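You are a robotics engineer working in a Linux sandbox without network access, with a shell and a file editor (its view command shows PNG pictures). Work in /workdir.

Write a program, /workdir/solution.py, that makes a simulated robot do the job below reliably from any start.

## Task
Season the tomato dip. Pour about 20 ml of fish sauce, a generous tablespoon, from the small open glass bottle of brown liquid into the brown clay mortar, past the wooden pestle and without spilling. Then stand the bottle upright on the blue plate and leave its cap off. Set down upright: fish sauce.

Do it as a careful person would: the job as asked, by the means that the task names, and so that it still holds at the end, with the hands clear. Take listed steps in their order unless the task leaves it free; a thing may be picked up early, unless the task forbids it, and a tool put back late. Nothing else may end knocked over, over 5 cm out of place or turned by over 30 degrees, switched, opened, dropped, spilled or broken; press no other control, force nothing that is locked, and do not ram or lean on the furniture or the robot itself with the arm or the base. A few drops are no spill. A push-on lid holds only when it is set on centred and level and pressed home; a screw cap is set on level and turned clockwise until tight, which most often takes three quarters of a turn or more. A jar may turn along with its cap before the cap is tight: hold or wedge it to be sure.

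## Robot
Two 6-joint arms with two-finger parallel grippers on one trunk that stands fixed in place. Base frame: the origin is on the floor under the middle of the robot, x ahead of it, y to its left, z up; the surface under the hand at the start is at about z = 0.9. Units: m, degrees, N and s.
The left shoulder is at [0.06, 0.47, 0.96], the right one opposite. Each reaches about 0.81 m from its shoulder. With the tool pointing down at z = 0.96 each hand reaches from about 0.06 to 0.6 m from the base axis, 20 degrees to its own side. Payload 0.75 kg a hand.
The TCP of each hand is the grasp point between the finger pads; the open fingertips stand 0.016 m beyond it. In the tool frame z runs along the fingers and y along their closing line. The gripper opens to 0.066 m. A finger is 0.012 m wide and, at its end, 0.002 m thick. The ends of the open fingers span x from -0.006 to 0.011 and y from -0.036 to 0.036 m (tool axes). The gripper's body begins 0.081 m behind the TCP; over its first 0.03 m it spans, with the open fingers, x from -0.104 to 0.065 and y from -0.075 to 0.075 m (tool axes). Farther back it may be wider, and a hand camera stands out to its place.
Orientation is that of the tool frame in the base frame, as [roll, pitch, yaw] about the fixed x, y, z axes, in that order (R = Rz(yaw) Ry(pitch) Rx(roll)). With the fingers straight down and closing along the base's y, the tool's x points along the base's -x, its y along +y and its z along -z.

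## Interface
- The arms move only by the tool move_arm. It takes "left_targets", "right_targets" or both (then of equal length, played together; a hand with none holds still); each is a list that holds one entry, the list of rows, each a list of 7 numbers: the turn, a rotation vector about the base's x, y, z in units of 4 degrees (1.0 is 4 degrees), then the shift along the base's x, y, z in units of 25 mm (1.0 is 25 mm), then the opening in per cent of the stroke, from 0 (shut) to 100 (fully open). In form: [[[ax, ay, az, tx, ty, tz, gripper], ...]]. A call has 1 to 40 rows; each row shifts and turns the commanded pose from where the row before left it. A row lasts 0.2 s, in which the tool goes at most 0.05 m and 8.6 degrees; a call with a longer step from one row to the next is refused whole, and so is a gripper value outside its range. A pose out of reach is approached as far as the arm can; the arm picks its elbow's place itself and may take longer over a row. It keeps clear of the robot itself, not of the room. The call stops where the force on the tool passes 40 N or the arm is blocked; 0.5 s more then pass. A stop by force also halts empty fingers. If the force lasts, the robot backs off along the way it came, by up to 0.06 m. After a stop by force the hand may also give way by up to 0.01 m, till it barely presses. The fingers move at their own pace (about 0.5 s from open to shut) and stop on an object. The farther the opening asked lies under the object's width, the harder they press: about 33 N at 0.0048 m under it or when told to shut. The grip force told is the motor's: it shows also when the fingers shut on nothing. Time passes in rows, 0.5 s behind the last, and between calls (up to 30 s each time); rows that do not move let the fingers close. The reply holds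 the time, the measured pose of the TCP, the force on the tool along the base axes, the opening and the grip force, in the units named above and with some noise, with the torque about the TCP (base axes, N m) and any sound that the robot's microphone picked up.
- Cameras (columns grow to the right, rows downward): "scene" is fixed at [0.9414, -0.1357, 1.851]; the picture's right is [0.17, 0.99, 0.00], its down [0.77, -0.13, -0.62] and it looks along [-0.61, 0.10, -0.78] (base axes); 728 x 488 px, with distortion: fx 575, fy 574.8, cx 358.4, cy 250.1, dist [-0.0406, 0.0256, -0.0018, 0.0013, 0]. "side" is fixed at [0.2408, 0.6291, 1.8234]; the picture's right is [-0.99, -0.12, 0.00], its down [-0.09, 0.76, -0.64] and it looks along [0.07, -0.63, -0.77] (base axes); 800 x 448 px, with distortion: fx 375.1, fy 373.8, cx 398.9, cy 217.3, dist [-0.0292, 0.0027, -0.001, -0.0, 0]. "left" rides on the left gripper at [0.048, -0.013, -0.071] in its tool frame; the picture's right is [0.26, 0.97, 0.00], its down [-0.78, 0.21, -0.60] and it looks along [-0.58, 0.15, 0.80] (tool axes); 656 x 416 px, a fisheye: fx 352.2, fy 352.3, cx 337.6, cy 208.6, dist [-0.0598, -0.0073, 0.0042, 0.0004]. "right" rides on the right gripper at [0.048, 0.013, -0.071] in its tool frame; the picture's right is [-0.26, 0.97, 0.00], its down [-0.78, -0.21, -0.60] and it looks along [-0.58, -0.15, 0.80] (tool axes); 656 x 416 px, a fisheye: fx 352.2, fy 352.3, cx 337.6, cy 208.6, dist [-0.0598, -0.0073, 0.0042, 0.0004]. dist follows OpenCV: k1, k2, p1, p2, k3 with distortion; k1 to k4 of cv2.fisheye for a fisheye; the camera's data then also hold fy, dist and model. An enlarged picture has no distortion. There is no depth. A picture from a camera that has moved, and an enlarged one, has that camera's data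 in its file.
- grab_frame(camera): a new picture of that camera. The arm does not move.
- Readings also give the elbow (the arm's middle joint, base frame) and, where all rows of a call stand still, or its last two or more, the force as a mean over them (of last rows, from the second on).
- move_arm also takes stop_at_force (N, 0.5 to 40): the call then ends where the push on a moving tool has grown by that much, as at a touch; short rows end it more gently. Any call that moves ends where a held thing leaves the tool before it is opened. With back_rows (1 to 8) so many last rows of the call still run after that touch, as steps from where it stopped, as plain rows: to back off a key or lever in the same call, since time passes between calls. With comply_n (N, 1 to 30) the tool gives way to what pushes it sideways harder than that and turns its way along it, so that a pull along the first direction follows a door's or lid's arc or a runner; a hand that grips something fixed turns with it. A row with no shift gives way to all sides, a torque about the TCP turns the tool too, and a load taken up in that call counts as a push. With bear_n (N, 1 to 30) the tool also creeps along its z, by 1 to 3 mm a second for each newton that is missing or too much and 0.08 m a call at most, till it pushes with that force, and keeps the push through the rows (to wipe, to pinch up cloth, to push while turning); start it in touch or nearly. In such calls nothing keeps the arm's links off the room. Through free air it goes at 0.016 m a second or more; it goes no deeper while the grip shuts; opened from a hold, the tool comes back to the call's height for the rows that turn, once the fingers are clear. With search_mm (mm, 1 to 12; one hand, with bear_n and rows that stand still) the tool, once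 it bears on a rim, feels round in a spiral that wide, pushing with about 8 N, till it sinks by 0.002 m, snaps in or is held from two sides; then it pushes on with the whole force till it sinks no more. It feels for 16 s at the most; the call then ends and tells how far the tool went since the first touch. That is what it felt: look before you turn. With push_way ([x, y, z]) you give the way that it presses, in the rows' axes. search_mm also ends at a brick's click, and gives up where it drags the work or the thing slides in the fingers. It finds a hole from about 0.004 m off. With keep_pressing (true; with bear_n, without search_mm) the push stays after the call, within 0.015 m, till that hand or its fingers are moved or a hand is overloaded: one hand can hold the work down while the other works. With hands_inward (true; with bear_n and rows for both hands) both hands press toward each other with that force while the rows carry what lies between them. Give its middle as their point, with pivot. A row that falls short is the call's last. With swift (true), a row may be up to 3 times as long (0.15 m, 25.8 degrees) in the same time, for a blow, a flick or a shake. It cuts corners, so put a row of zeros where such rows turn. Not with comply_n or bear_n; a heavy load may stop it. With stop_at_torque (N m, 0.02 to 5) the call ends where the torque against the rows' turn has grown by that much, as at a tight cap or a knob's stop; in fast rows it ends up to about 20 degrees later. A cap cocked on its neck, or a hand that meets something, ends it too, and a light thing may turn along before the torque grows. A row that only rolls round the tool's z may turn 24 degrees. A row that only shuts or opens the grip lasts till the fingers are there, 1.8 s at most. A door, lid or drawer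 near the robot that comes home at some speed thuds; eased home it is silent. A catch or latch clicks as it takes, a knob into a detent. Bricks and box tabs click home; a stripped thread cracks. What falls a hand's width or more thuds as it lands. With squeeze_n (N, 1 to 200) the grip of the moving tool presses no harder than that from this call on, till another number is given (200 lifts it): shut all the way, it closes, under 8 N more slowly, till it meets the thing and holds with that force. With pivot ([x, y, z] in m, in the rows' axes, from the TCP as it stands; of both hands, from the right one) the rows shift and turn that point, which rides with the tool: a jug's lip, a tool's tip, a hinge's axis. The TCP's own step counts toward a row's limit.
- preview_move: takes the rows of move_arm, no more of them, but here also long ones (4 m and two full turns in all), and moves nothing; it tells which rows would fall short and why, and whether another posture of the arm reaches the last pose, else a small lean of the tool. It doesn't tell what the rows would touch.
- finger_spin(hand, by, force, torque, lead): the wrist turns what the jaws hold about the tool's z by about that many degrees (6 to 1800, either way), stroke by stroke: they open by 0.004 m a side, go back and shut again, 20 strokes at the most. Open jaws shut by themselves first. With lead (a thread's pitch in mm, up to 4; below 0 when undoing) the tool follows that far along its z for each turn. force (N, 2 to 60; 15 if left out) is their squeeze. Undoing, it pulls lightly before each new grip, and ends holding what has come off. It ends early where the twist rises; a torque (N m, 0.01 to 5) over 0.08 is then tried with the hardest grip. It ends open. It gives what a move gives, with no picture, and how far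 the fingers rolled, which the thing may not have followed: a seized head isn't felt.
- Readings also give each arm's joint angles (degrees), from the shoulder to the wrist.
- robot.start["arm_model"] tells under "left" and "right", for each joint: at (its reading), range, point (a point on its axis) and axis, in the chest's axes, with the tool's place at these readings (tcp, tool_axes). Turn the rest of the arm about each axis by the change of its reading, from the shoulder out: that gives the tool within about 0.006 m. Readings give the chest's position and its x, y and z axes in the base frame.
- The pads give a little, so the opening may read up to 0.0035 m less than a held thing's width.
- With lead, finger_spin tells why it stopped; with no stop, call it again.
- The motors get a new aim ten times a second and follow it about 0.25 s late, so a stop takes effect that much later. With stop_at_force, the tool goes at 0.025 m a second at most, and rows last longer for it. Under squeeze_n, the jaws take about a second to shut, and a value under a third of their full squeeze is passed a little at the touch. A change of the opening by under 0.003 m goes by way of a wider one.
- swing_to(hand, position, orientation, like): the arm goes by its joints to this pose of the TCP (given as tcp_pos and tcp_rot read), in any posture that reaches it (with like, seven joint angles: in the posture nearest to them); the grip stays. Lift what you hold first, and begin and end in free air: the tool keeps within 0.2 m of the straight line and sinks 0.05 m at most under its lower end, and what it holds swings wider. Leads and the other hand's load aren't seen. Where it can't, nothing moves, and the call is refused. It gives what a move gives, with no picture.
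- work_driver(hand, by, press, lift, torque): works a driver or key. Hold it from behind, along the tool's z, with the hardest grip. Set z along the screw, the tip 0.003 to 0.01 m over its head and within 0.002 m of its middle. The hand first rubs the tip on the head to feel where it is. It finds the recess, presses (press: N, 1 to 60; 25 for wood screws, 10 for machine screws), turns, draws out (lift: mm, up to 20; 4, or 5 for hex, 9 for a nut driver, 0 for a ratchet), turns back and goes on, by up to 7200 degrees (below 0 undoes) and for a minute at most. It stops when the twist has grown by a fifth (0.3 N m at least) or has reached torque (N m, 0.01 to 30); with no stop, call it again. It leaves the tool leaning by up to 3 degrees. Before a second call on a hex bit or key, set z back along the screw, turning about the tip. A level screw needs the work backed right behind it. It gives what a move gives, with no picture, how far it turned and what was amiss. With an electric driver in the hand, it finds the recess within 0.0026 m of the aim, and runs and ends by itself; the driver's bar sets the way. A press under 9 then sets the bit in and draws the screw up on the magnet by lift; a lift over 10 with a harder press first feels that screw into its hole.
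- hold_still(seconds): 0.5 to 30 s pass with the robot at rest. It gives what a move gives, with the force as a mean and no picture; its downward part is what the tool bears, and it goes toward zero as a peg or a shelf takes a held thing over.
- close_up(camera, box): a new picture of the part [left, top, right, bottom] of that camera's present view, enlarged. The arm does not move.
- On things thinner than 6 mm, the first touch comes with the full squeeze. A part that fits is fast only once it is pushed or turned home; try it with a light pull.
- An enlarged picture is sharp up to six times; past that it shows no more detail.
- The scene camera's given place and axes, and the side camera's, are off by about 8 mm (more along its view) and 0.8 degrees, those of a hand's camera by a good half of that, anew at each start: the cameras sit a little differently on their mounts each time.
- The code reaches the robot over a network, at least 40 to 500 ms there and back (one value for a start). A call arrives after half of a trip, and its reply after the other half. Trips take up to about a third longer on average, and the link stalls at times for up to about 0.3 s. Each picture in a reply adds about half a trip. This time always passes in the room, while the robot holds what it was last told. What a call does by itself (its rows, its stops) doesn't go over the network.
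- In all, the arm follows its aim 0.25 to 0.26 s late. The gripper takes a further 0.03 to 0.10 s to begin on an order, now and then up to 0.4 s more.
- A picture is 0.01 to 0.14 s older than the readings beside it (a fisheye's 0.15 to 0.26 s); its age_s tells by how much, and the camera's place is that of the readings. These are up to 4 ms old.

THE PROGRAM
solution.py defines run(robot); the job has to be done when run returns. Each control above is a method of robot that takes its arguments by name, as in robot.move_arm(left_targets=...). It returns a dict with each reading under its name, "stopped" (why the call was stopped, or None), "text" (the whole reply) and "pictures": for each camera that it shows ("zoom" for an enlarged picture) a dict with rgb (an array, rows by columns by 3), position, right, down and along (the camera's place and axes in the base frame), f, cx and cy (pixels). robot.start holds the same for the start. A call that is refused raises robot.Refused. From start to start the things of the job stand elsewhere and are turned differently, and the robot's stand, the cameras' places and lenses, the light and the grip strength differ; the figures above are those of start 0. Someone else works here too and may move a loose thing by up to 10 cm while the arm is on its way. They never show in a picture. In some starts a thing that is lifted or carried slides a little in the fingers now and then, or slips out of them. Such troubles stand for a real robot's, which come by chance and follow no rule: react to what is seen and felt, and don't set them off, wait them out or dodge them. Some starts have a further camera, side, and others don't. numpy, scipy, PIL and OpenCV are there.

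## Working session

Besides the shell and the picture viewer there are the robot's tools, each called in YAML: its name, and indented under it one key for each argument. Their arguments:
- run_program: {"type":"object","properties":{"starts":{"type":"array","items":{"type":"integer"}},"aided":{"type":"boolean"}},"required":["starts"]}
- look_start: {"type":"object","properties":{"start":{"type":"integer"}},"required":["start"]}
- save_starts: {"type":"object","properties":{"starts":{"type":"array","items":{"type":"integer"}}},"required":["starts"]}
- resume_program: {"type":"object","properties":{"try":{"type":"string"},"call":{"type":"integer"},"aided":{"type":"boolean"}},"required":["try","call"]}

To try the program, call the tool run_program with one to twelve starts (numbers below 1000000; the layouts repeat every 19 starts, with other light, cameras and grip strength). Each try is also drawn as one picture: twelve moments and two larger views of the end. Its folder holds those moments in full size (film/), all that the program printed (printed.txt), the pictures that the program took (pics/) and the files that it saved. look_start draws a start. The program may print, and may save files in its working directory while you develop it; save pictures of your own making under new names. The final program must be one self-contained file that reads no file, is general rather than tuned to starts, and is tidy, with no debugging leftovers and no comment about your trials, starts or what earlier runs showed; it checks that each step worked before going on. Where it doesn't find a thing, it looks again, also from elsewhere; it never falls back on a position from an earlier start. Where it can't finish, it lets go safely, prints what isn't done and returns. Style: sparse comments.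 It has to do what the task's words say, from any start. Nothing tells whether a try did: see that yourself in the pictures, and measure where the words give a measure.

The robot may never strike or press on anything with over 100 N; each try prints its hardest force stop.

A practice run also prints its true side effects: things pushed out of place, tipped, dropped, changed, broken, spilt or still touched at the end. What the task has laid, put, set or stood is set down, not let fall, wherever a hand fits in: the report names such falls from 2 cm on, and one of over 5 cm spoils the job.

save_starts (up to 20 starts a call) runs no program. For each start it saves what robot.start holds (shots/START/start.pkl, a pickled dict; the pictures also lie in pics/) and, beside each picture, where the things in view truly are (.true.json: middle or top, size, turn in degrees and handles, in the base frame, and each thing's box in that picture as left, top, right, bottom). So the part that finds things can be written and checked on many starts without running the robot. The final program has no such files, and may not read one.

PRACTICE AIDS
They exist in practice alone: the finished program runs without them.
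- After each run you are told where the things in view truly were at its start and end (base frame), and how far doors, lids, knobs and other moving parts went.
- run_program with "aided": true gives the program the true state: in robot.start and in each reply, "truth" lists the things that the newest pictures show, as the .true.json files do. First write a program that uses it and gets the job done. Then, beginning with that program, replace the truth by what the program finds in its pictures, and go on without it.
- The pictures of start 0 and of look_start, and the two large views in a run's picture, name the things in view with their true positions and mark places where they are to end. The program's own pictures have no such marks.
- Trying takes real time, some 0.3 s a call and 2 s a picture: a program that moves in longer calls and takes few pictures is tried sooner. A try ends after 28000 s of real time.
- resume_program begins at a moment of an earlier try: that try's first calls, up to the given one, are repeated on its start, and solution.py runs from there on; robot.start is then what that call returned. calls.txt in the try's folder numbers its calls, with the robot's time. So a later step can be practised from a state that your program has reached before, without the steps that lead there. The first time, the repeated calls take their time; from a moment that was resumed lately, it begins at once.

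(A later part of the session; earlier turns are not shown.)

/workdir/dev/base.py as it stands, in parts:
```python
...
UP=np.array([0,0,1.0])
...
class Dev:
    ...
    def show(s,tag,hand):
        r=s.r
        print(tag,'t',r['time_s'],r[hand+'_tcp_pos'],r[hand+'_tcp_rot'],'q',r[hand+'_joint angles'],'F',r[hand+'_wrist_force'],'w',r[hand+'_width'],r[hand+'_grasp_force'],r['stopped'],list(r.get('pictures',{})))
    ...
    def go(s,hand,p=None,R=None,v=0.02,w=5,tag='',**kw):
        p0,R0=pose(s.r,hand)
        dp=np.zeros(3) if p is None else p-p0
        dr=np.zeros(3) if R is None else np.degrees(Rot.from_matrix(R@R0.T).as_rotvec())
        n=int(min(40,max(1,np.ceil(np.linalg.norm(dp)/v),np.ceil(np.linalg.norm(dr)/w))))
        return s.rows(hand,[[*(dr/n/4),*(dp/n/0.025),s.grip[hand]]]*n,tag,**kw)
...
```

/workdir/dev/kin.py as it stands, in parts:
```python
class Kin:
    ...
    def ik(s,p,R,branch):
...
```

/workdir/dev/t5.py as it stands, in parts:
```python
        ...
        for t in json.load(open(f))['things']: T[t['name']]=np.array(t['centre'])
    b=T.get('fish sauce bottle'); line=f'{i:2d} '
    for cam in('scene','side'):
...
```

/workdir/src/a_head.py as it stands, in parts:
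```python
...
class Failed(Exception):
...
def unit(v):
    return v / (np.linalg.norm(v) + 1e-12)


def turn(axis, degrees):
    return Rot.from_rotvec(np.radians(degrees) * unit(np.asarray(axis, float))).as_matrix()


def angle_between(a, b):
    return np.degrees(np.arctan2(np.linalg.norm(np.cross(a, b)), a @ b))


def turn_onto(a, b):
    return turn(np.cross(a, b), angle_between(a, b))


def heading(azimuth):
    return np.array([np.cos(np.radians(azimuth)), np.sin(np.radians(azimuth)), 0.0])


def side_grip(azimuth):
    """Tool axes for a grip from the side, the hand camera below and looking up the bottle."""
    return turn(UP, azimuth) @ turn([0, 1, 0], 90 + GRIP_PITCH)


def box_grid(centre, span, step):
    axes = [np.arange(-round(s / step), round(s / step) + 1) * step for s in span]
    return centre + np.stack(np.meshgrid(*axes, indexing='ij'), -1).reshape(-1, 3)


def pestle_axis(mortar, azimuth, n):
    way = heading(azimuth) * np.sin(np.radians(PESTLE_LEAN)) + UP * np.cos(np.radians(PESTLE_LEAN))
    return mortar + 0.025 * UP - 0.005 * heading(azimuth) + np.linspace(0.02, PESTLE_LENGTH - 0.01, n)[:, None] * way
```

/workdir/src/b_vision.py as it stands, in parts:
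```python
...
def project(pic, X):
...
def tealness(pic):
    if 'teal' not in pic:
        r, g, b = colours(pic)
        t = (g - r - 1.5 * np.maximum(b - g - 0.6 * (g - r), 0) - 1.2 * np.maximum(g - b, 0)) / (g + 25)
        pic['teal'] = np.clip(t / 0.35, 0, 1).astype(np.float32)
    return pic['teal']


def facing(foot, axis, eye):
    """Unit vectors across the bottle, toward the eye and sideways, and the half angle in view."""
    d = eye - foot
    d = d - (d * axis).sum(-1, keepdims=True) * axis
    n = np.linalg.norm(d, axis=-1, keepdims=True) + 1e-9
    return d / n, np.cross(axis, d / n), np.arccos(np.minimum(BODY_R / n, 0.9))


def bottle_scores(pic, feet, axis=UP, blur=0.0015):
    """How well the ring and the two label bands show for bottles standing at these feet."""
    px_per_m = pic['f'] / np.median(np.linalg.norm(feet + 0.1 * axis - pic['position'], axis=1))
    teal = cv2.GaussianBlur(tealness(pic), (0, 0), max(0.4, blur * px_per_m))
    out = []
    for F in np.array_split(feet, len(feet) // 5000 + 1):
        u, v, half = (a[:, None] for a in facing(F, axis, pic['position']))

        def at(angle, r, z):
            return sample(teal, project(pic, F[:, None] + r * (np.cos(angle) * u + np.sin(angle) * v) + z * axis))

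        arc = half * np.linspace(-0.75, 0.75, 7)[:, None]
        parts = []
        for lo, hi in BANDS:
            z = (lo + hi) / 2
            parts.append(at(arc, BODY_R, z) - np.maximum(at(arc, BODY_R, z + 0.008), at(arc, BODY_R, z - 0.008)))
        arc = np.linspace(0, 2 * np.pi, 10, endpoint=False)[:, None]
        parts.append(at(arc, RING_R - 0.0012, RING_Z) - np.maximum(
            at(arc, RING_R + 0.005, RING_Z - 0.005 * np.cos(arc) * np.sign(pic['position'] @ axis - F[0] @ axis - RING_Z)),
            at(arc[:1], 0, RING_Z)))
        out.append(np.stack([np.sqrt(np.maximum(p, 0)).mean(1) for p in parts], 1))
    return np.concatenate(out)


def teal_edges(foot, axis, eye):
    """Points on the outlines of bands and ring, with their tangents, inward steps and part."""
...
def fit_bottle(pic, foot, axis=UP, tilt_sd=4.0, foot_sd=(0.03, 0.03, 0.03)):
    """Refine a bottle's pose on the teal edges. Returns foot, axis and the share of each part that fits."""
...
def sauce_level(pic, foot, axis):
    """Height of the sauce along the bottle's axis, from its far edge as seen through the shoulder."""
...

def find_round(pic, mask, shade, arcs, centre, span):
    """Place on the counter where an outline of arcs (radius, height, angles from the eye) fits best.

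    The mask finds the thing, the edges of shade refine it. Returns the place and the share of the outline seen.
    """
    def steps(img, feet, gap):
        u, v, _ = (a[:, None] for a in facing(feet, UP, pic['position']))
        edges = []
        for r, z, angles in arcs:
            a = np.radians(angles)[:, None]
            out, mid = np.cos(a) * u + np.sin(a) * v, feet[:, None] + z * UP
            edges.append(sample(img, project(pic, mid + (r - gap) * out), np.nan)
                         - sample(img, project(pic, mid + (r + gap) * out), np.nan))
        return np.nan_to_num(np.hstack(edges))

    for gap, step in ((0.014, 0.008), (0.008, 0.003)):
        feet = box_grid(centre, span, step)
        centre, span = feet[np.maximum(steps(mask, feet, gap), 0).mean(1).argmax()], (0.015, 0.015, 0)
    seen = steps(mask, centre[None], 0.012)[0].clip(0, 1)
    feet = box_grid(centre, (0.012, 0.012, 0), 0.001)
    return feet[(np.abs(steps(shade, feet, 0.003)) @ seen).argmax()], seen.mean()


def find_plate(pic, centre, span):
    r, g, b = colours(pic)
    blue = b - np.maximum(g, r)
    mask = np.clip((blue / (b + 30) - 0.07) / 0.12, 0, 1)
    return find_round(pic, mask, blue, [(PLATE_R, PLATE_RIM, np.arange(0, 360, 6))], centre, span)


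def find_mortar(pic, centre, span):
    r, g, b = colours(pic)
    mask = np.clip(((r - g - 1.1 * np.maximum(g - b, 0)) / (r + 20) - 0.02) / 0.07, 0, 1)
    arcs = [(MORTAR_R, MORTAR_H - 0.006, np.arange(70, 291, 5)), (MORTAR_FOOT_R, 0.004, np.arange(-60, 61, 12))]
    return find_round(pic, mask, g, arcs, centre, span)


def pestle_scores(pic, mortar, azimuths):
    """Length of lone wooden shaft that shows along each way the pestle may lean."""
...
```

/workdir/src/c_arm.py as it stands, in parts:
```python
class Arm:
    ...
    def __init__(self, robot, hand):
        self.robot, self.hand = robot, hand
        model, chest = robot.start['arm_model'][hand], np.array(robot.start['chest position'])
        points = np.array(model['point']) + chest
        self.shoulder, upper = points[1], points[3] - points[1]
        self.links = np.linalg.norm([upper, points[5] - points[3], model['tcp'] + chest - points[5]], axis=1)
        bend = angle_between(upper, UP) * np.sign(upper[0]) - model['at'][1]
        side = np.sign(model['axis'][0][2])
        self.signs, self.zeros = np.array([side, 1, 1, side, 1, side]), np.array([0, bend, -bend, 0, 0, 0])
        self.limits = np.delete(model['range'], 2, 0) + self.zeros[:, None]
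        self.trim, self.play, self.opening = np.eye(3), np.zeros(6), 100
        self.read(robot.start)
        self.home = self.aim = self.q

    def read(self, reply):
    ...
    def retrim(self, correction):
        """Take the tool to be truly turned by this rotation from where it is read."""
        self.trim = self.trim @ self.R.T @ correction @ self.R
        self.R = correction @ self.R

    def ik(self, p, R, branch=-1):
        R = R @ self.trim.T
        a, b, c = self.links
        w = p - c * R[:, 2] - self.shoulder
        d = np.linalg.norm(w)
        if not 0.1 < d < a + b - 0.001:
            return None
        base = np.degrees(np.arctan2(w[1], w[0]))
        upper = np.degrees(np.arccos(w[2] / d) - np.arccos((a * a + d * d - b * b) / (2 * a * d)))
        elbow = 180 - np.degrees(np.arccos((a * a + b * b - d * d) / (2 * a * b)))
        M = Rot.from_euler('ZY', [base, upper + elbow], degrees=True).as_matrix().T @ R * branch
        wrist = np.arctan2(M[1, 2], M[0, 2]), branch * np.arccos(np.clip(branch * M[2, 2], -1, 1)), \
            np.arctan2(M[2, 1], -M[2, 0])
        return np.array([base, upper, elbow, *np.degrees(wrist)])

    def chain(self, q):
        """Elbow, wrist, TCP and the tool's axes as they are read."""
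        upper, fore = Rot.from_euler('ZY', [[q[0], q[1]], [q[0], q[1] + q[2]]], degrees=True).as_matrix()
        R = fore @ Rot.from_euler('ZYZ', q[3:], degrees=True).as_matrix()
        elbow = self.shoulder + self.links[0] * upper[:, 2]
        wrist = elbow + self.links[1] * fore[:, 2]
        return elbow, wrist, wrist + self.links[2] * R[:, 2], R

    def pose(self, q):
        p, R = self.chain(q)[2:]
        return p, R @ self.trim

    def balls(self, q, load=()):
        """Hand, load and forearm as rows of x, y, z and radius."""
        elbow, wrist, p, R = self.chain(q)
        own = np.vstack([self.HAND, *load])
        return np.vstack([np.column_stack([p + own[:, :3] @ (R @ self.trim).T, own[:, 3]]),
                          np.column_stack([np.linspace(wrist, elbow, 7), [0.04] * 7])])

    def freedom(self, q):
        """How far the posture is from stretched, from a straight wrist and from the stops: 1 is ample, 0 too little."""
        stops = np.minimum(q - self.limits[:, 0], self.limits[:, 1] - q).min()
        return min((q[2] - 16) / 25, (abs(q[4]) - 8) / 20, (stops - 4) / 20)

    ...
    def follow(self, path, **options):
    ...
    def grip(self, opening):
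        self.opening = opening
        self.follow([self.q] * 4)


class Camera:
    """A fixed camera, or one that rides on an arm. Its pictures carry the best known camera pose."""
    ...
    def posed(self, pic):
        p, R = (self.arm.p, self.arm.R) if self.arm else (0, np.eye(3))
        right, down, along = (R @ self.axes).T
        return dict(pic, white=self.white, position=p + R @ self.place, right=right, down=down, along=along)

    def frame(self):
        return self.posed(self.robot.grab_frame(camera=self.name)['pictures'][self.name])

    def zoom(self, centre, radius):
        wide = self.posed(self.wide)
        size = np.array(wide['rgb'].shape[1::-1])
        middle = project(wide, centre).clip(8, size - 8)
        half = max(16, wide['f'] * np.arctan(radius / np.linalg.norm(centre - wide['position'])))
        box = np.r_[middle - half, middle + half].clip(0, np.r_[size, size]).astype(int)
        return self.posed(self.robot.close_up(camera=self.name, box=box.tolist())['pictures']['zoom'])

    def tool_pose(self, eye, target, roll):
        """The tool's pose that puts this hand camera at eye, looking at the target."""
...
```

```bash
cd /workdir; python3 - <<'E'
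p='/workdir/src/b_vision.py'; v=open(p).read()
v=v.replace('''def bottle_scores(pic, feet, axis=UP, blur=0.0015):
    """How well the ring and the two label bands show for bottles standing at these feet."""
    px_per_m = pic['f'] / np.median(np.linalg.norm(feet + 0.1 * axis - pic['position'], axis=1))
    teal = cv2.GaussianBlur(tealness(pic), (0, 0), max(0.4, blur * px_per_m))
    out = []''','''def bottle_scores(pic, teal, feet, axis):
    """How well the two label bands and the neck ring show for bottles with their feet here."""
    out = []''')
v=v.replace('''    return np.concatenate(out)


def teal_edges''','''    return np.sqrt(np.concatenate(out) + 0.01).sum(1)


def search_bottle(pic, centre, span, axis=UP, leans=(0,), step=0.003):
    """Foot and axis of the likeliest bottle near this place."""
    px_per_m = pic['f'] / np.linalg.norm(centre + 0.1 * axis - pic['position'])
    teal = cv2.GaussianBlur(tealness(pic), (0, 0), max(0.4, 0.5 * step * px_per_m))
    feet = box_grid(centre, span, step)
    band = feet[bottle_scores(pic, teal, feet, axis).argmax()] + BANDS[1][0] * axis
    u, v, _ = facing(centre, axis, pic['position'])
    found = []
    for a, b in itertools.product(leans, leans):
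        leaning = turn(u, a) @ turn(v, b) @ axis
        feet = box_grid(band - BANDS[1][0] * leaning, np.minimum(span, 2 * step), step / 1.5)
        scores = bottle_scores(pic, teal, feet, leaning)
        found.append((scores.max(), feet[scores.argmax()], leaning))
    return max(found, key=lambda f: f[0])[1:]


def teal_edges''')
v=v.replace('''def find_round(''','''def stream_shows(first, second, lip):
    """Whether something falls from the lip: what differs below it between two pictures from one pose."""
    a, b = (cv2.GaussianBlur(pic['rgb'].astype(np.float32), (0, 0), 1.5) for pic in (first, second))
    b *= a.mean() / b.mean()
    near = np.ones((5, 5), np.uint8)
    change = np.maximum.reduce([a - cv2.dilate(b, near), cv2.erode(b, near) - a,
                                b - cv2.dilate(a, near), cv2.erode(a, near) - b]).max(2)
    fall = project(second, box_grid(lip - 0.03 * UP, (0.015, 0.015, 0.03), 0.03 / 4)).astype(np.int32)
    below = cv2.fillConvexPoly(np.zeros(change.shape, np.uint8), cv2.convexHull(fall), 1) > 0
    px_per_mm = second['f'] / np.linalg.norm(lip - second['position']) / 1000
    return (change[below] > 12).sum() / px_per_mm ** 2


def find_round(''')
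open(p,'w').write(v)
E
cat > src/d_job.py <<'E'
def bottle_balls(foot, axis):
    return np.array([[*(foot + z * axis), r] for z, r in (
        (0.024, 0.03), (0.05, 0.029), (0.08, 0.029), (0.105, 0.026), (0.135, 0.018), (0.163, 0.015))])


def gap_between(a, b):
    return (cdist(a[:, :3], b[:, :3]) - a[:, 3:] - b[:, 3]).min()


def overall(margins):
    """One mark for a set of margins, led by the smallest; below zero none will do."""
    margins = np.array(margins)
    return -np.log(np.exp(-3 * margins).mean()) / 3 if margins.min() > 0 else -np.inf


class Job:
    def __init__(self, robot):
        self.robot = robot
        self.arms = [Arm(robot, 'left'), Arm(robot, 'right')]
        self.eyes = {arm: Camera(robot, arm.hand, arm) for arm in self.arms}
        self.fixed = [Camera(robot, name) for name in ('scene', 'side') if name in robot.start['pictures']]
        self.counter = COUNTER
        self.bottle = self.mortar = self.plate = self.pestle = None
        self.arm = self.held = None
        self.poured, self.placed = 0.0, False

    def other(self, arm):
        return self.arms[arm is self.arms[0]]

    # Finding things

    def spot_bottle(self, camera, near, span, axis=UP):
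        if max(span) > 0.07:
            near, span = search_bottle(camera.frame(), near, span, axis)[0], (0.015, 0.015, 0)
        pic = camera.zoom(near + 0.09 * axis, 0.1 + max(span))
        foot, axis = search_bottle(pic, near, span, axis, step=0.002)
        foot, _, fits = fit_bottle(pic, foot, axis, 1.0, (0.01, 0.01, 0.0003))
        return foot, max(fits[2], fits.mean()) * (fits[2] > 0.3)

    @staticmethod
    def spot_mortar(camera, near, span):
        return find_mortar(camera.frame(), near, span)

    @staticmethod
    def spot_plate(camera, near, span):
        return find_plate(camera.frame(), near, span)

    def locate(self, name, near=WORK_MIDDLE, span=WORK_SPAN):
        """Where the bottle, mortar or plate stands: from the fixed cameras, else from a free hand's."""
        spot, near = getattr(self, 'spot_' + name), np.array([*near[:2], self.counter])
        sightings = []
        for camera in itertools.chain(self.fixed, self.other_views(near)):
            sightings.append(spot(camera, near, span))
            place, seen = max(sightings, key=lambda s: s[1])
            if seen > (0.6 if len(sightings) < len(self.fixed) else 0.35):
                setattr(self, name, place)
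                return place
        raise Failed(f'the {name} was not found')

    def locate_again(self, name):
        """Look where a thing was, and tell how far it is from there now."""
        before = getattr(self, name)
        return np.linalg.norm((self.locate(name, before, (0.15, 0.15, 0)) - before)[:2])

    def other_views(self, place):
        for arm in sorted(self.arms, key=lambda a: np.linalg.norm(a.shoulder - place)):
            if arm is not self.arm or self.held is None:
                for _ in self.viewpoints(arm, place + 0.08 * UP, (0.42, 0.5), [self.body(self.other(arm))], 2):
                    yield self.eyes[arm]

    def locate_pestle(self):
        azimuths = np.arange(0, 360, 5)
        scores = sum(pestle_scores(pic, find_mortar(pic, self.mortar, (0.06, 0.06, 0))[0], azimuths)
                     for pic in (camera.posed(camera.wide) for camera in self.fixed))
        self.pestle = azimuths[scores.argmax()]

    def align_cameras(self, foot, axis):
        """Shift the fixed cameras so that they see the bottle where the hand has it."""
        for camera in self.fixed:
            seen_at, seen = self.spot_bottle(camera, foot, (0.06, 0.06, 0), axis)
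            camera.aligned = seen > 0.35
            if camera.aligned:
                camera.place = camera.place + foot - seen_at
        self.fixed.sort(key=lambda camera: not camera.aligned)

    def sight(self, arm, foot, axis, span):
        """The bottle's foot and axis from the arm's own camera, or None."""
        pic = self.eyes[arm].frame()
        for reach, step in ((0.015, 0.002), (span, 0.004)):
            near, leaning = search_bottle(pic, foot, (reach, reach, min(reach, 0.04)), axis, (-6, -3, 0, 3, 6), step)
            near, leaning, fits = fit_bottle(pic, near, leaning, 6.0)
            if fits[1] > 0.45 and max(fits[0], fits[2]) > 0.25:
                return near, leaning
        return None

    # Planning

    def load(self, arm):
        return [bottle_balls(*self.held)] if arm is self.arm and self.held else []

    def body(self, arm):
        return arm.balls(arm.q, self.load(arm))

    def pestle_balls(self):
        return np.column_stack([pestle_axis(self.mortar, self.pestle, 12), [PESTLE_R] * 12])

    def clearance(self, balls, others=()):
        X, r = balls[:, :3], balls[:, 3]
        floor, gaps = self.counter, [gap_between(balls, other) for other in others]
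        if self.plate is not None:
            floor = floor + PLATE_RIM * (np.linalg.norm((X - self.plate)[:, :2], axis=1) < PLATE_R + 0.5 * r)
        if self.pestle is not None:
            d = X - self.mortar
            beside = np.hypot(d[:, 0], d[:, 1]) - np.interp(d[:, 2], (0, 0.11), (MORTAR_FOOT_R, MORTAR_R))
            gaps += [(np.hypot(beside.clip(0), (d[:, 2] - MORTAR_H).clip(0)) - r).min(),
                     gap_between(balls, self.pestle_balls())]
        return min((X[:, 2] - floor - r).min() + 0.01, *gaps)

    def rate(self, arm, poses, load=(), margins=()):
        margins = list(margins)
        for p, R in poses:
            q = arm.ik(p, R)
            if q is None or arm.freedom(q) < 0 or q[3] * arm.shoulder[1] > 0:
                return -np.inf
            margins += [arm.freedom(q), (self.clearance(arm.balls(q, load)) - 0.005) / 0.025]
        return overall(margins)

    def in_hand(self):
        """The bottle's foot and axis in tool axes, as it is or will be held."""
        return self.held or (-GRIP_Z * side_grip(0)[2], side_grip(0)[2])

    def upright(self, azimuth):
        R = side_grip(azimuth)
        return turn_onto(R @ self.in_hand()[1], UP) @ R

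    def plan_stand(self, arm, foot, give=0.0):
        """Mark, foot and hand azimuth for the bottle standing here, or up to give nearer to the arm."""
        plans, nearer = [], unit((arm.shoulder - foot) * [1, 1, 0])
        for azimuth, short in itertools.product(range(-90, 91, 5), np.arange(0, give + 0.001, 0.01)):
            R = self.upright(azimuth)
            p = foot + short * nearer - R @ self.in_hand()[0]
            mark = self.rate(arm, [(p, R), (p + 0.04 * UP, R), (p - STANDOFF * R[:, 2], R)])
            plans.append((mark - 15 * short, foot + short * nearer, azimuth))
        return max(plans, key=lambda plan: plan[0])

    def pour_poses(self, bearing, azimuth, way, height):
        """From upright beside the mortar to tipped over it; from the third on, only the wrist rolls."""
        foot, axis = self.in_hand()
        rolled = [self.upright(azimuth) @ turn(UP, way * roll) for roll in (0, 34, 68, 96, 90)]
        forward = unit(rolled[-1] @ axis * [1, 1, 0])
        mouth = self.mortar + 0.04 * heading(bearing) - 0.01 * forward + (MORTAR_H + height) * UP
        p = mouth - rolled[-1] @ (foot + MOUTH_Z * axis)
        return [(p - back * forward, R) for back, R in zip((0.11, 0.055, 0, 0), rolled)]

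    def plan_pour(self, arm):
        plans, load = [], [bottle_balls(*self.in_hand())]
        for bearing in range(0, 360, 20):
            stream = np.array([[*(self.mortar + 0.04 * heading(bearing) + z * UP), 0] for z in (0.07, 0.12, 0.17, 0.22)])
            past_pestle = gap_between(stream, self.pestle_balls()) / 0.025
            if past_pestle > 0.8:
                for plan in itertools.product([bearing], range(-70, 71, 10), (1, -1), (0.07, 0.085, 0.1)):
                    mark = self.rate(arm, self.pour_poses(*plan), load, [past_pestle])
                    plans.append((mark - 20 * (plan[3] - 0.07), plan))
        return max(plans, key=lambda plan: plan[0])

    def choose_arm(self):
        def mark(arm):
            to_plate = self.plan_stand(arm, self.plate + PLATE_FLOOR * UP, 0.02)[0]
            return min(self.plan_stand(arm, self.bottle)[0], self.plan_pour(arm)[0], max(to_plate, -1))
        return max(self.arms, key=mark)

    # Moving

    def swing(self, arm, q, others):
        """Go by the joints if the way is clear."""
        gaps = [self.clearance(arm.balls(step), others) for step in np.linspace(arm.q, q, 25)]
        if min(gaps) < min(0.04, gaps[0] - 0.002, gaps[-1] - 0.002):
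            return False
        try:
            arm.swing(q)
        except self.robot.Refused:
            return False
        return True

    def travel(self, arm, p, R):
        """Go straight if the way is clear, else over the top."""
        others = [] if self.held else [bottle_balls(self.bottle, UP)]
        top = max(arm.p[2], p[2])
        overs = [[(np.r_[arm.p[:2], z], arm.R), (np.r_[p[:2], z], R)] for z in top + np.arange(0, 0.26, 0.05)]
        for via in [[], overs[0][:1]] + overs:
            path = arm.line(via + [(p, R)])
            if path is not None:
                gaps = [self.clearance(arm.balls(q, self.load(arm)), others) for q in [arm.q] + path]
                if min(gaps) > min(0.02, gaps[0] - 0.004, gaps[-1] - 0.004):
                    arm.follow(path)
                    return arm.go(p, R)
        raise Failed('no clear way for the hand')

    def viewpoints(self, arm, target, distances, others, count):
        """Swing the arm's camera to one place after another from where it looks down on the target."""
        views, used = [], []
        for bearing, roll, distance, branch in itertools.product(range(0, 360, 20), range(0, 360, 20), distances, (1, -1)):
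            eye = target + distance * unit(heading(bearing) + 1.3 * UP)
            q = arm.ik(*self.eyes[arm].tool_pose(eye, target, roll), branch)
            if q is not None and arm.freedom(q) > 0:
                line = np.column_stack([np.linspace(eye, target, 8)[:-2], [0] * 6])
                views.append((overall([arm.freedom(q), (self.clearance(arm.balls(q), others) - 0.03) / 0.03,
                                       gap_between(line, others[0][:len(arm.HAND)]) / 0.04]), bearing, q))
        for mark, bearing, q in sorted(views, key=lambda view: -view[0]):
            if len(used) < count and mark > 0 and all(abs(bearing - b) > 20 for b in used) and self.swing(arm, q, others):
                used.append(bearing)
                yield

    def go_home(self, arm):
        others = [self.body(self.other(arm))] + ([] if self.held else [bottle_balls(self.bottle, UP)])
        for _ in range(5):
            if self.swing(arm, arm.home, others):
                return
            arm.go(arm.p + 0.04 * UP - 0.02 * arm.R[:, 2], arm.R, 0.02)

    # Taking and putting

    def standoff(self, arm):
        mark, _, azimuth = self.plan_stand(arm, self.bottle)
        if mark == -np.inf:
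            raise Failed('the bottle is out of reach')
        R = side_grip(azimuth)
        return self.bottle + GRIP_Z * UP - STANDOFF * R[:, 2], R

    def get_ready(self, arm):
        p, R = self.standoff(arm)
        for height in np.arange(0.13, 0.35, 0.04):
            q = arm.ik(p + height * UP, R)
            if q is not None and self.swing(arm, q, [bottle_balls(self.bottle, UP), self.body(self.other(arm))]):
                return
        raise Failed('no clear way to the bottle')

    def close_in(self, arm):
        """Bring the open fingers round the bottle, guided by the hand camera. False if it isn't where it was."""
        p, R = self.standoff(arm)
        self.travel(arm, p, R)
        for gap, slack in ((STANDOFF, 0.02), (0.06, 0.02), (0.028, 0.012), (0, 0.008)):
            if gap < STANDOFF:
                arm.go(self.bottle + GRIP_Z * UP - gap * R[:, 2], R, 0.002, step=0.012)
            seen = self.sight(arm, self.bottle, UP, 0.12)
            if seen is None or angle_between(seen[1], UP) > 12:
                self.back_off(arm, STANDOFF - gap)
                self.locate_again('bottle')
                return False
            error = turn_onto(seen[1], UP) if gap > 0.05 else np.eye(3)
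            arm.retrim(error)
            before, self.bottle = self.bottle, arm.p + error @ (seen[0] - arm.p)
            if np.linalg.norm((self.bottle - before)[:2]) > slack:
                self.back_off(arm, STANDOFF - gap)
                self.counter = self.bottle[2]
                self.align_cameras(self.bottle, UP)
                self.locate_again('mortar')
                return False
        return True

    def back_off(self, arm, distance):
        if distance:
            arm.go(arm.p - distance * arm.R[:, 2], arm.R, 0.02, step=0.012)

    def check_hold(self):
        """Measure how the bottle sits in the fingers."""
        arm, (foot, axis) = self.arm, self.in_hand()
        seen = self.sight(arm, arm.p + arm.R @ foot, arm.R @ axis, 0.04) if arm.width > 0.042 else None
        self.held = seen and ((seen[0] - arm.p) @ arm.R, seen[1] @ arm.R)
        return bool(self.held)

    def pick(self, arm):
        self.arm = arm
        self.get_ready(arm)
        self.locate_again('bottle')
        for _ in range(6):
            if not self.close_in(arm):
                continue
            self.counter = self.bottle[2]
            self.align_cameras(self.bottle, UP)
            arm.grip(0)
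            arm.go(arm.p + 0.035 * UP, arm.R, 0.01, step=0.008)
            if self.check_hold():
                return
            arm.grip(100)
            self.back_off(arm, STANDOFF)
            self.locate_again('bottle')
        raise Failed('the bottle could not be picked up')

    def hover(self, foot, azimuth):
        R = self.upright(azimuth)
        self.travel(self.arm, foot + 0.035 * UP - R @ self.held[0], R)

    def set_down(self, foot, azimuth):
        """Lower the bottle till the hand no longer follows, let go and draw back."""
        arm, R = self.arm, self.upright(azimuth)
        p = foot - R @ self.held[0]
        arm.go(p + 0.018 * UP, R, 0.002, step=0.006)
        shortfall = 0.0
        while shortfall < 0.005:
            height = arm.p[2]
            if height < p[2] - 0.03:
                raise Failed('the bottle met no support')
            arm.follow(arm.line([(np.r_[p[:2], height - 0.004], R)], step=0.002))
            shortfall = max(0.0, shortfall + 0.003 - (height - arm.p[2]))
        self.bottle = arm.p + arm.R @ self.held[0]
        arm.follow(arm.line([(arm.p + 0.002 * UP, arm.R)]))
        arm.grip(100)
        self.held = None
        self.back_off(arm, STANDOFF)
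        seen = self.sight(arm, self.bottle, UP, 0.05)
        if seen is None or angle_between(seen[1], UP) > 12:
            raise Failed('the bottle is not seen standing')

    def stand_on_plate(self):
        for _ in range(5):
            self.locate_again('plate')
            mark, foot, azimuth = self.plan_stand(self.arm, self.plate + PLATE_FLOOR * UP, 0.02)
            if mark == -np.inf:
                raise Failed('the plate is out of reach')
            self.hover(foot, azimuth)
            if not self.check_hold():
                raise Failed('the bottle slipped out')
            if self.locate_again('plate') < 0.015:
                self.set_down(foot, azimuth)
                self.placed = True
                return
        raise Failed('the plate keeps moving')

    # Pouring

    def level(self):
        """Height of the sauce in the upright bottle, seen by the free hand; None if it doesn't show."""
        foot, axis = self.arm.p + self.arm.R @ self.held[0], self.arm.R @ self.held[1]
        pic = self.eyes[self.other(self.arm)].zoom(foot + 0.09 * axis, 0.115)
        foot, axis = search_bottle(pic, foot, (0.045, 0.045, 0.045), axis, (-6, -3, 0, 3, 6))
        foot, axis, fits = fit_bottle(pic, foot, axis, 6.0)
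        edge = sauce_level(pic, foot, axis) if min(fits[1:]) > 0.3 else None
        return edge[0] if edge and edge[1] > 0.008 else None

    def tilt(self):
        return angle_between(self.arm.R @ self.held[1], UP)

    def roll(self, way, steps):
        """Roll the wrist by these degrees, one a row."""
        self.arm.follow([self.arm.q + np.r_[np.zeros(5), way * total] for total in np.cumsum(steps)])

    def flows(self):
        arm, (foot, axis) = self.arm, self.held
        lip = arm.p + arm.R @ (foot + MOUTH_Z * axis) - LIP_R * UP
        first, second = (self.eyes[arm].zoom(lip - 0.02 * UP, 0.05) for _ in range(2))
        return stream_shows(first, second, lip)

E
cat > src/z_run.py <<'E'
    def survey(self):
        self.locate('mortar')
        self.locate_pestle()
        self.locate('plate')
        self.locate('bottle')

E
cat > dev/mock.py <<'E'
import pickle,types,json,glob,time,sys
for f in 'a_head b_vision c_arm'.split(): exec(open(f'/workdir/src/{f}.py').read())
exec(open('/workdir/src/d_job.py').read()+open('/workdir/src/z_run.py').read())
np.set_printoptions(precision=2,suppress=True,linewidth=170)
def truths(i):
    T={}
    for f in glob.glob(f'/workdir/shots/{i}/pics/*.true.json'):
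        for t in json.load(open(f))['things']: T[t['name']]=np.array([*t['centre'][:2],.9])
    return T
def job_of(i):
    s=pickle.load(open(f'/workdir/shots/{i}/start.pkl','rb')); robot=types.SimpleNamespace(start=s,Refused=KeyError)
    j=Job(robot); T=truths(i); j.bottle,j.mortar,j.plate,j.pestle=T['fish sauce bottle'],T['clay mortar'],T['dinner plate'],25
    for a in j.arms:
        def sw(q,a=a): a.q=a.aim=q; a.p,a.R=a.pose(q); a.branch=np.sign(q[4])
        a.swing=sw; a.follow=lambda path,sw=sw: sw(path[-1])
    return j
if __name__=='__main__':
  for i in range(19):
    j=job_of(i); t0=time.time(); line=f'{i:2d} m{j.mortar[:2]} b{j.bottle[:2]} p{j.plate[:2]} '
    for a in j.arms:
        g=j.plan_stand(a,j.bottle); pl=j.plan_stand(a,j.plate+.009*UP,.02); po=j.plan_pour(a)
        line+=f'| {a.hand[0]} g {g[0]:.2f}@{g[2]} pour {po[0]:.2f}{po[1]} pl {pl[0]:.2f}@{pl[2]} {np.linalg.norm((pl[1]-j.plate)[:2]):.2f} '
    print(line,round(time.time()-t0,1))
E
python3 dev/mock.py
```

```text
 0 m[ 0.47 -0.25] b[ 0.37 -0.08] p[0.38 0.26] | l g 1.91@-30 pour -inf(140, -70, 1, 0.07) pl 1.56@-5 0.00 | r g 1.91@15 pour 1.20(140, 10, 1, 0.07) pl 0.24@55 0.02  1.1
 1 m[ 0.52 -0.2 ] b[ 0.51 -0.01] p[0.43 0.23] | l g 1.65@-15 pour -inf(140, -70, 1, 0.07) pl 1.74@0 0.00 | r g 1.26@0 pour 1.16(140, 20, 1, 0.07) pl 0.20@55 0.02  1.1
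 2 m[ 0.47 -0.25] b[ 0.46 -0.1 ] p[0.37 0.13] | l g 0.59@-35 pour -inf(140, -70, 1, 0.07) pl 1.80@-15 0.00 | r g 0.49@-15 pour 1.20(140, 10, 1, 0.07) pl 1.59@35 0.00  1.1
 3 m[ 0.47 -0.25] b[ 0.4  -0.06] p[0.36 0.17] | l g 1.94@-25 pour -inf(140, -70, 1, 0.07) pl 1.76@-15 0.00 | r g 1.92@15 pour 1.20(140, 10, 1, 0.07) pl 1.42@40 0.00  1.1
 4 m[ 0.52 -0.2 ] b[0.54 0.01] p[0.41 0.24] | l g 1.73@-15 pour -inf(140, -70, 1, 0.07) pl 1.68@-5 0.00 | r g 1.19@5 pour 1.16(140, 20, 1, 0.07) pl 0.27@55 0.02  1.1
 5 m[ 0.52 -0.2 ] b[ 0.46 -0.04] p[0.43 0.22] | l g 1.42@-25 pour -inf(140, -70, 1, 0.07) pl 1.78@-5 0.00 | r g 1.29@0 pour 1.16(140, 20, 1, 0.07) pl 0.40@50 0.02  1.1
 6 m[ 0.47 -0.05] b[0.46 0.13] p[0.41 0.32] | l g 1.49@-15 pour 0.74(160, -50, -1, 0.07) pl 1.52@5 0.00 | r g -inf@-90 pour 1.03(160, 40, 1, 0.07) pl -inf@-90 0.00  1.2
 7 m[ 0.47 -0.05] b[0.48 0.11] p[0.41 0.32] | l g 0.88@-25 pour 0.74(160, -50, -1, 0.07) pl 1.52@5 0.00 | r g -inf@-90 pour 1.03(160, 40, 1, 0.07) pl -inf@-90 0.00  1.1
 8 m[ 0.47 -0.05] b[0.44 0.12] p[0.41 0.32] | l g 1.46@-15 pour 0.74(160, -50, -1, 0.07) pl 1.52@5 0.00 | r g 0.49@15 pour 1.03(160, 40, 1, 0.07) pl -inf@-90 0.00  1.1
 9 m[ 0.47 -0.25] b[ 0.43 -0.08] p[0.36 0.2 ] | l g 1.34@-30 pour -inf(140, -70, 1, 0.07) pl 1.63@-15 0.00 | r g 1.17@-5 pour 1.20(140, 10, 1, 0.07) pl 1.24@45 0.00  1.1
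10 m[ 0.47 -0.05] b[0.47 0.12] p[0.36 0.33] | l g 1.11@-20 pour 0.74(160, -50, -1, 0.07) pl 1.10@0 0.00 | r g -inf@-90 pour 1.03(160, 40, 1, 0.07) pl -inf@-90 0.00  1.2
11 m[ 0.47 -0.25] b[ 0.43 -0.09] p[0.36 0.16] | l g 0.97@-30 pour -inf(140, -70, 1, 0.07) pl 1.75@-15 0.00 | r g 0.81@-10 pour 1.20(140, 10, 1, 0.07) pl 1.45@40 0.00  1.1
12 m[ 0.52 -0.3 ] b[ 0.48 -0.13] p[0.43 0.09] | l g 1.13@-35 pour -inf(140, -70, 1, 0.07) pl 1.84@-10 0.00 | r g 1.33@-5 pour 1.16(140, 10, 1, 0.07) pl 1.59@25 0.00  1.1
13 m[ 0.47 -0.3 ] b[ 0.37 -0.13] p[0.36 0.12] | l g 1.68@-35 pour -inf(140, -70, 1, 0.07) pl 1.82@-20 0.00 | r g 1.90@15 pour 1.19(140, 10, 1, 0.07) pl 1.66@35 0.00  1.1
14 m[ 0.47 -0.3 ] b[ 0.47 -0.12] p[0.41 0.07] | l g 1.10@-30 pour -inf(140, -70, 1, 0.07) pl 1.84@-15 0.00 | r g 1.17@-10 pour 1.19(140, 10, 1, 0.07) pl 1.74@25 0.00  1.1
15 m[ 0.47 -0.25] b[ 0.46 -0.08] p[0.41 0.12] | l g 1.26@-20 pour -inf(140, -70, 1, 0.07) pl 1.83@-15 0.00 | r g 1.10@-10 pour 1.20(140, 10, 1, 0.07) pl 1.53@30 0.00  1.1
16 m[ 0.47 -0.25] b[ 0.45 -0.09] p[0.37 0.17] | l g 0.88@-30 pour -inf(140, -70, 1, 0.07) pl 1.75@-15 0.00 | r g 0.75@-10 pour 1.20(140, 10, 1, 0.07) pl 1.39@40 0.00  1.1
17 m[ 0.52 -0.25] b[ 0.42 -0.07] p[0.46 0.12] | l g 1.85@-25 pour -inf(140, -70, 1, 0.07) pl 1.84@-5 0.00 | r g 2.04@15 pour 1.18(140, 10, 1, 0.07) pl 1.35@30 0.00  1.1
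18 m[ 0.52 -0.25] b[ 0.46 -0.08] p[0.41 0.14] | l g 1.55@-25 pour -inf(140, -70, 1, 0.07) pl 1.82@-10 0.00 | r g 1.59@5 pour 1.18(140, 10, 1, 0.07) pl 1.45@35 0.00  1.1
```

```bash
cd /workdir; python3 - <<'E'
p='/workdir/src/c_arm.py'; v=open(p).read()
v=v.replace("def ik(self, p, R, branch=-1):\n        R = R @ self.trim.T","def ik(self, p, R, branch=None):\n        R, branch = R @ self.trim.T, branch or self.work_branch")
v=v.replace("self.trim, self.play, self.opening = np.eye(3), np.zeros(6), 100","self.trim, self.play, self.opening, self.work_branch = np.eye(3), np.zeros(6), 100, -1")
open(p,'w').write(v)
p='/workdir/src/d_job.py'; v=open(p).read()
v=v.replace("or q[3] * arm.shoulder[1] > 0:","or q[3] * q[4] * arm.shoulder[1] < 0:")
v=v.replace('''                    mark = self.rate(arm, self.pour_poses(*plan), load, [past_pestle])
                    plans.append((mark - 20 * (plan[3] - 0.07), plan))''','''                    poses = self.pour_poses(*plan)
                    detour = 3 * np.linalg.norm((poses[0][0] - self.bottle)[:2]) + 20 * (plan[3] - 0.07)
                    plans.append((self.rate(arm, poses, load, [past_pestle]) - detour, plan))''')
open(p,'w').write(v)
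p='/workdir/dev/mock.py'; v=open(p).read()
v=v.replace("    for a in j.arms:\n        g=","    for a,br in itertools.product(j.arms,(1,-1)):\n        a.work_branch=br; g=")
v=v.replace("line+=f'| {a.hand[0]} g","if po[0]>-9 and g[0]>-9: line+=f'| {a.hand[0]}{br} g")
v=v.replace("line=f'{i:2d} m{j.mortar[:2]} b{j.bottle[:2]} p{j.plate[:2]} '","line=f'{i:2d} '")
open(p,'w').write(v)
E
python3 dev/mock.py
```

```text
 0 | r1 g 2.11@5 pour 0.49(180, 30, 1, 0.07) pl 0.24@55 0.02 | r-1 g 1.91@15 pour 0.95(140, 20, 1, 0.07) pl 0.24@55 0.02  2.1
 1 | r1 g 1.27@0 pour 0.51(200, 10, 1, 0.07) pl 0.20@55 0.02 | r-1 g 1.26@0 pour 0.98(180, 10, 1, 0.085) pl 0.20@55 0.02  2.1
 2 | r1 g 0.56@-35 pour 0.44(160, 10, 1, 0.07) pl 1.59@35 0.00 | r-1 g 0.49@-15 pour 0.97(160, 10, 1, 0.085) pl 1.59@35 0.00  2.2
 3 | r1 g 2.15@5 pour 0.58(180, 20, 1, 0.07) pl 1.42@40 0.00 | r-1 g 1.92@15 pour 1.06(140, 20, 1, 0.07) pl 1.42@40 0.00  2.2
 4 | r1 g 1.19@5 pour 0.44(180, 10, 1, 0.07) pl 0.27@55 0.02 | r-1 g 1.19@5 pour 0.96(140, 10, 1, 0.07) pl 0.27@55 0.02  2.1
 5 | r1 g 1.33@0 pour 0.50(200, 20, 1, 0.07) pl 0.40@50 0.02 | r-1 g 1.29@0 pour 0.94(140, 20, 1, 0.07) pl 0.40@50 0.02  2.1
 6 | l1 g 1.48@-15 pour 1.04(140, 10, 1, 0.07) pl 1.79@20 0.00 | l-1 g 1.49@-15 pour 0.46(220, 10, 1, 0.07) pl 1.52@5 0.00  2.3
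 7 | l1 g 0.87@-25 pour 1.00(160, 0, 1, 0.085) pl 1.79@20 0.00 | l-1 g 0.88@-25 pour 0.42(260, 10, 1, 0.07) pl 1.52@5 0.00  2.3
 8 | l1 g 1.46@-10 pour 1.02(160, 10, 1, 0.085) pl 1.79@20 0.00 | l-1 g 1.46@-15 pour 0.45(220, 20, 1, 0.07) pl 1.52@5 0.00 | r1 g 0.49@15 pour 0.08(200, 50, 1, 0.07) pl -inf@-90 0.00 | r-1 g 0.49@15 pour 0.75(180, 30, 1, 0.07) pl -inf@-90 0.00  2.3
 9 | r1 g 1.32@-10 pour 0.49(180, 10, 1, 0.07) pl 1.24@45 0.00 | r-1 g 1.17@-5 pour 1.01(160, 10, 1, 0.085) pl 1.24@45 0.00  2.2
10 | l1 g 1.11@-20 pour 1.01(160, 0, 1, 0.085) pl 1.61@20 0.00 | l-1 g 1.11@-20 pour 0.45(240, 10, 1, 0.07) pl 1.10@0 0.00  2.3
11 | r1 g 0.91@-25 pour 0.46(180, 10, 1, 0.07) pl 1.45@40 0.00 | r-1 g 0.81@-10 pour 0.98(160, 10, 1, 0.085) pl 1.45@40 0.00  2.2
12 | r1 g 1.42@-10 pour 0.49(180, 10, 1, 0.07) pl 1.59@25 0.00 | r-1 g 1.33@-5 pour 0.95(140, 10, 1, 0.07) pl 1.59@25 0.00  2.2
13 | r1 g 2.06@5 pour 0.45(180, 20, 1, 0.07) pl 1.66@35 0.00 | r-1 g 1.90@15 pour 0.88(140, 20, 1, 0.07) pl 1.66@35 0.00  2.2
14 | r1 g 1.39@-15 pour 0.51(160, 0, 1, 0.07) pl 1.74@25 0.00 | r-1 g 1.17@-10 pour 1.05(160, 0, 1, 0.085) pl 1.74@25 0.00  2.2
15 | r1 g 1.29@-15 pour 0.50(160, 10, 1, 0.07) pl 1.53@30 0.00 | r-1 g 1.10@-10 pour 1.03(160, 10, 1, 0.085) pl 1.53@30 0.00  2.2
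16 | r1 g 0.85@-20 pour 0.46(180, 10, 1, 0.07) pl 1.39@40 0.00 | r-1 g 0.75@-10 pour 0.99(160, 10, 1, 0.085) pl 1.39@40 0.00  2.2
17 | r1 g 2.20@5 pour 0.50(180, 20, 1, 0.07) pl 1.35@30 0.00 | r-1 g 2.04@15 pour 0.90(140, 20, 1, 0.07) pl 1.35@30 0.00  2.1
18 | r1 g 1.70@0 pour 0.52(180, 20, 1, 0.07) pl 1.45@35 0.00 | r-1 g 1.59@5 pour 0.95(160, 10, 1, 0.085) pl 1.45@35 0.00  2.2
```

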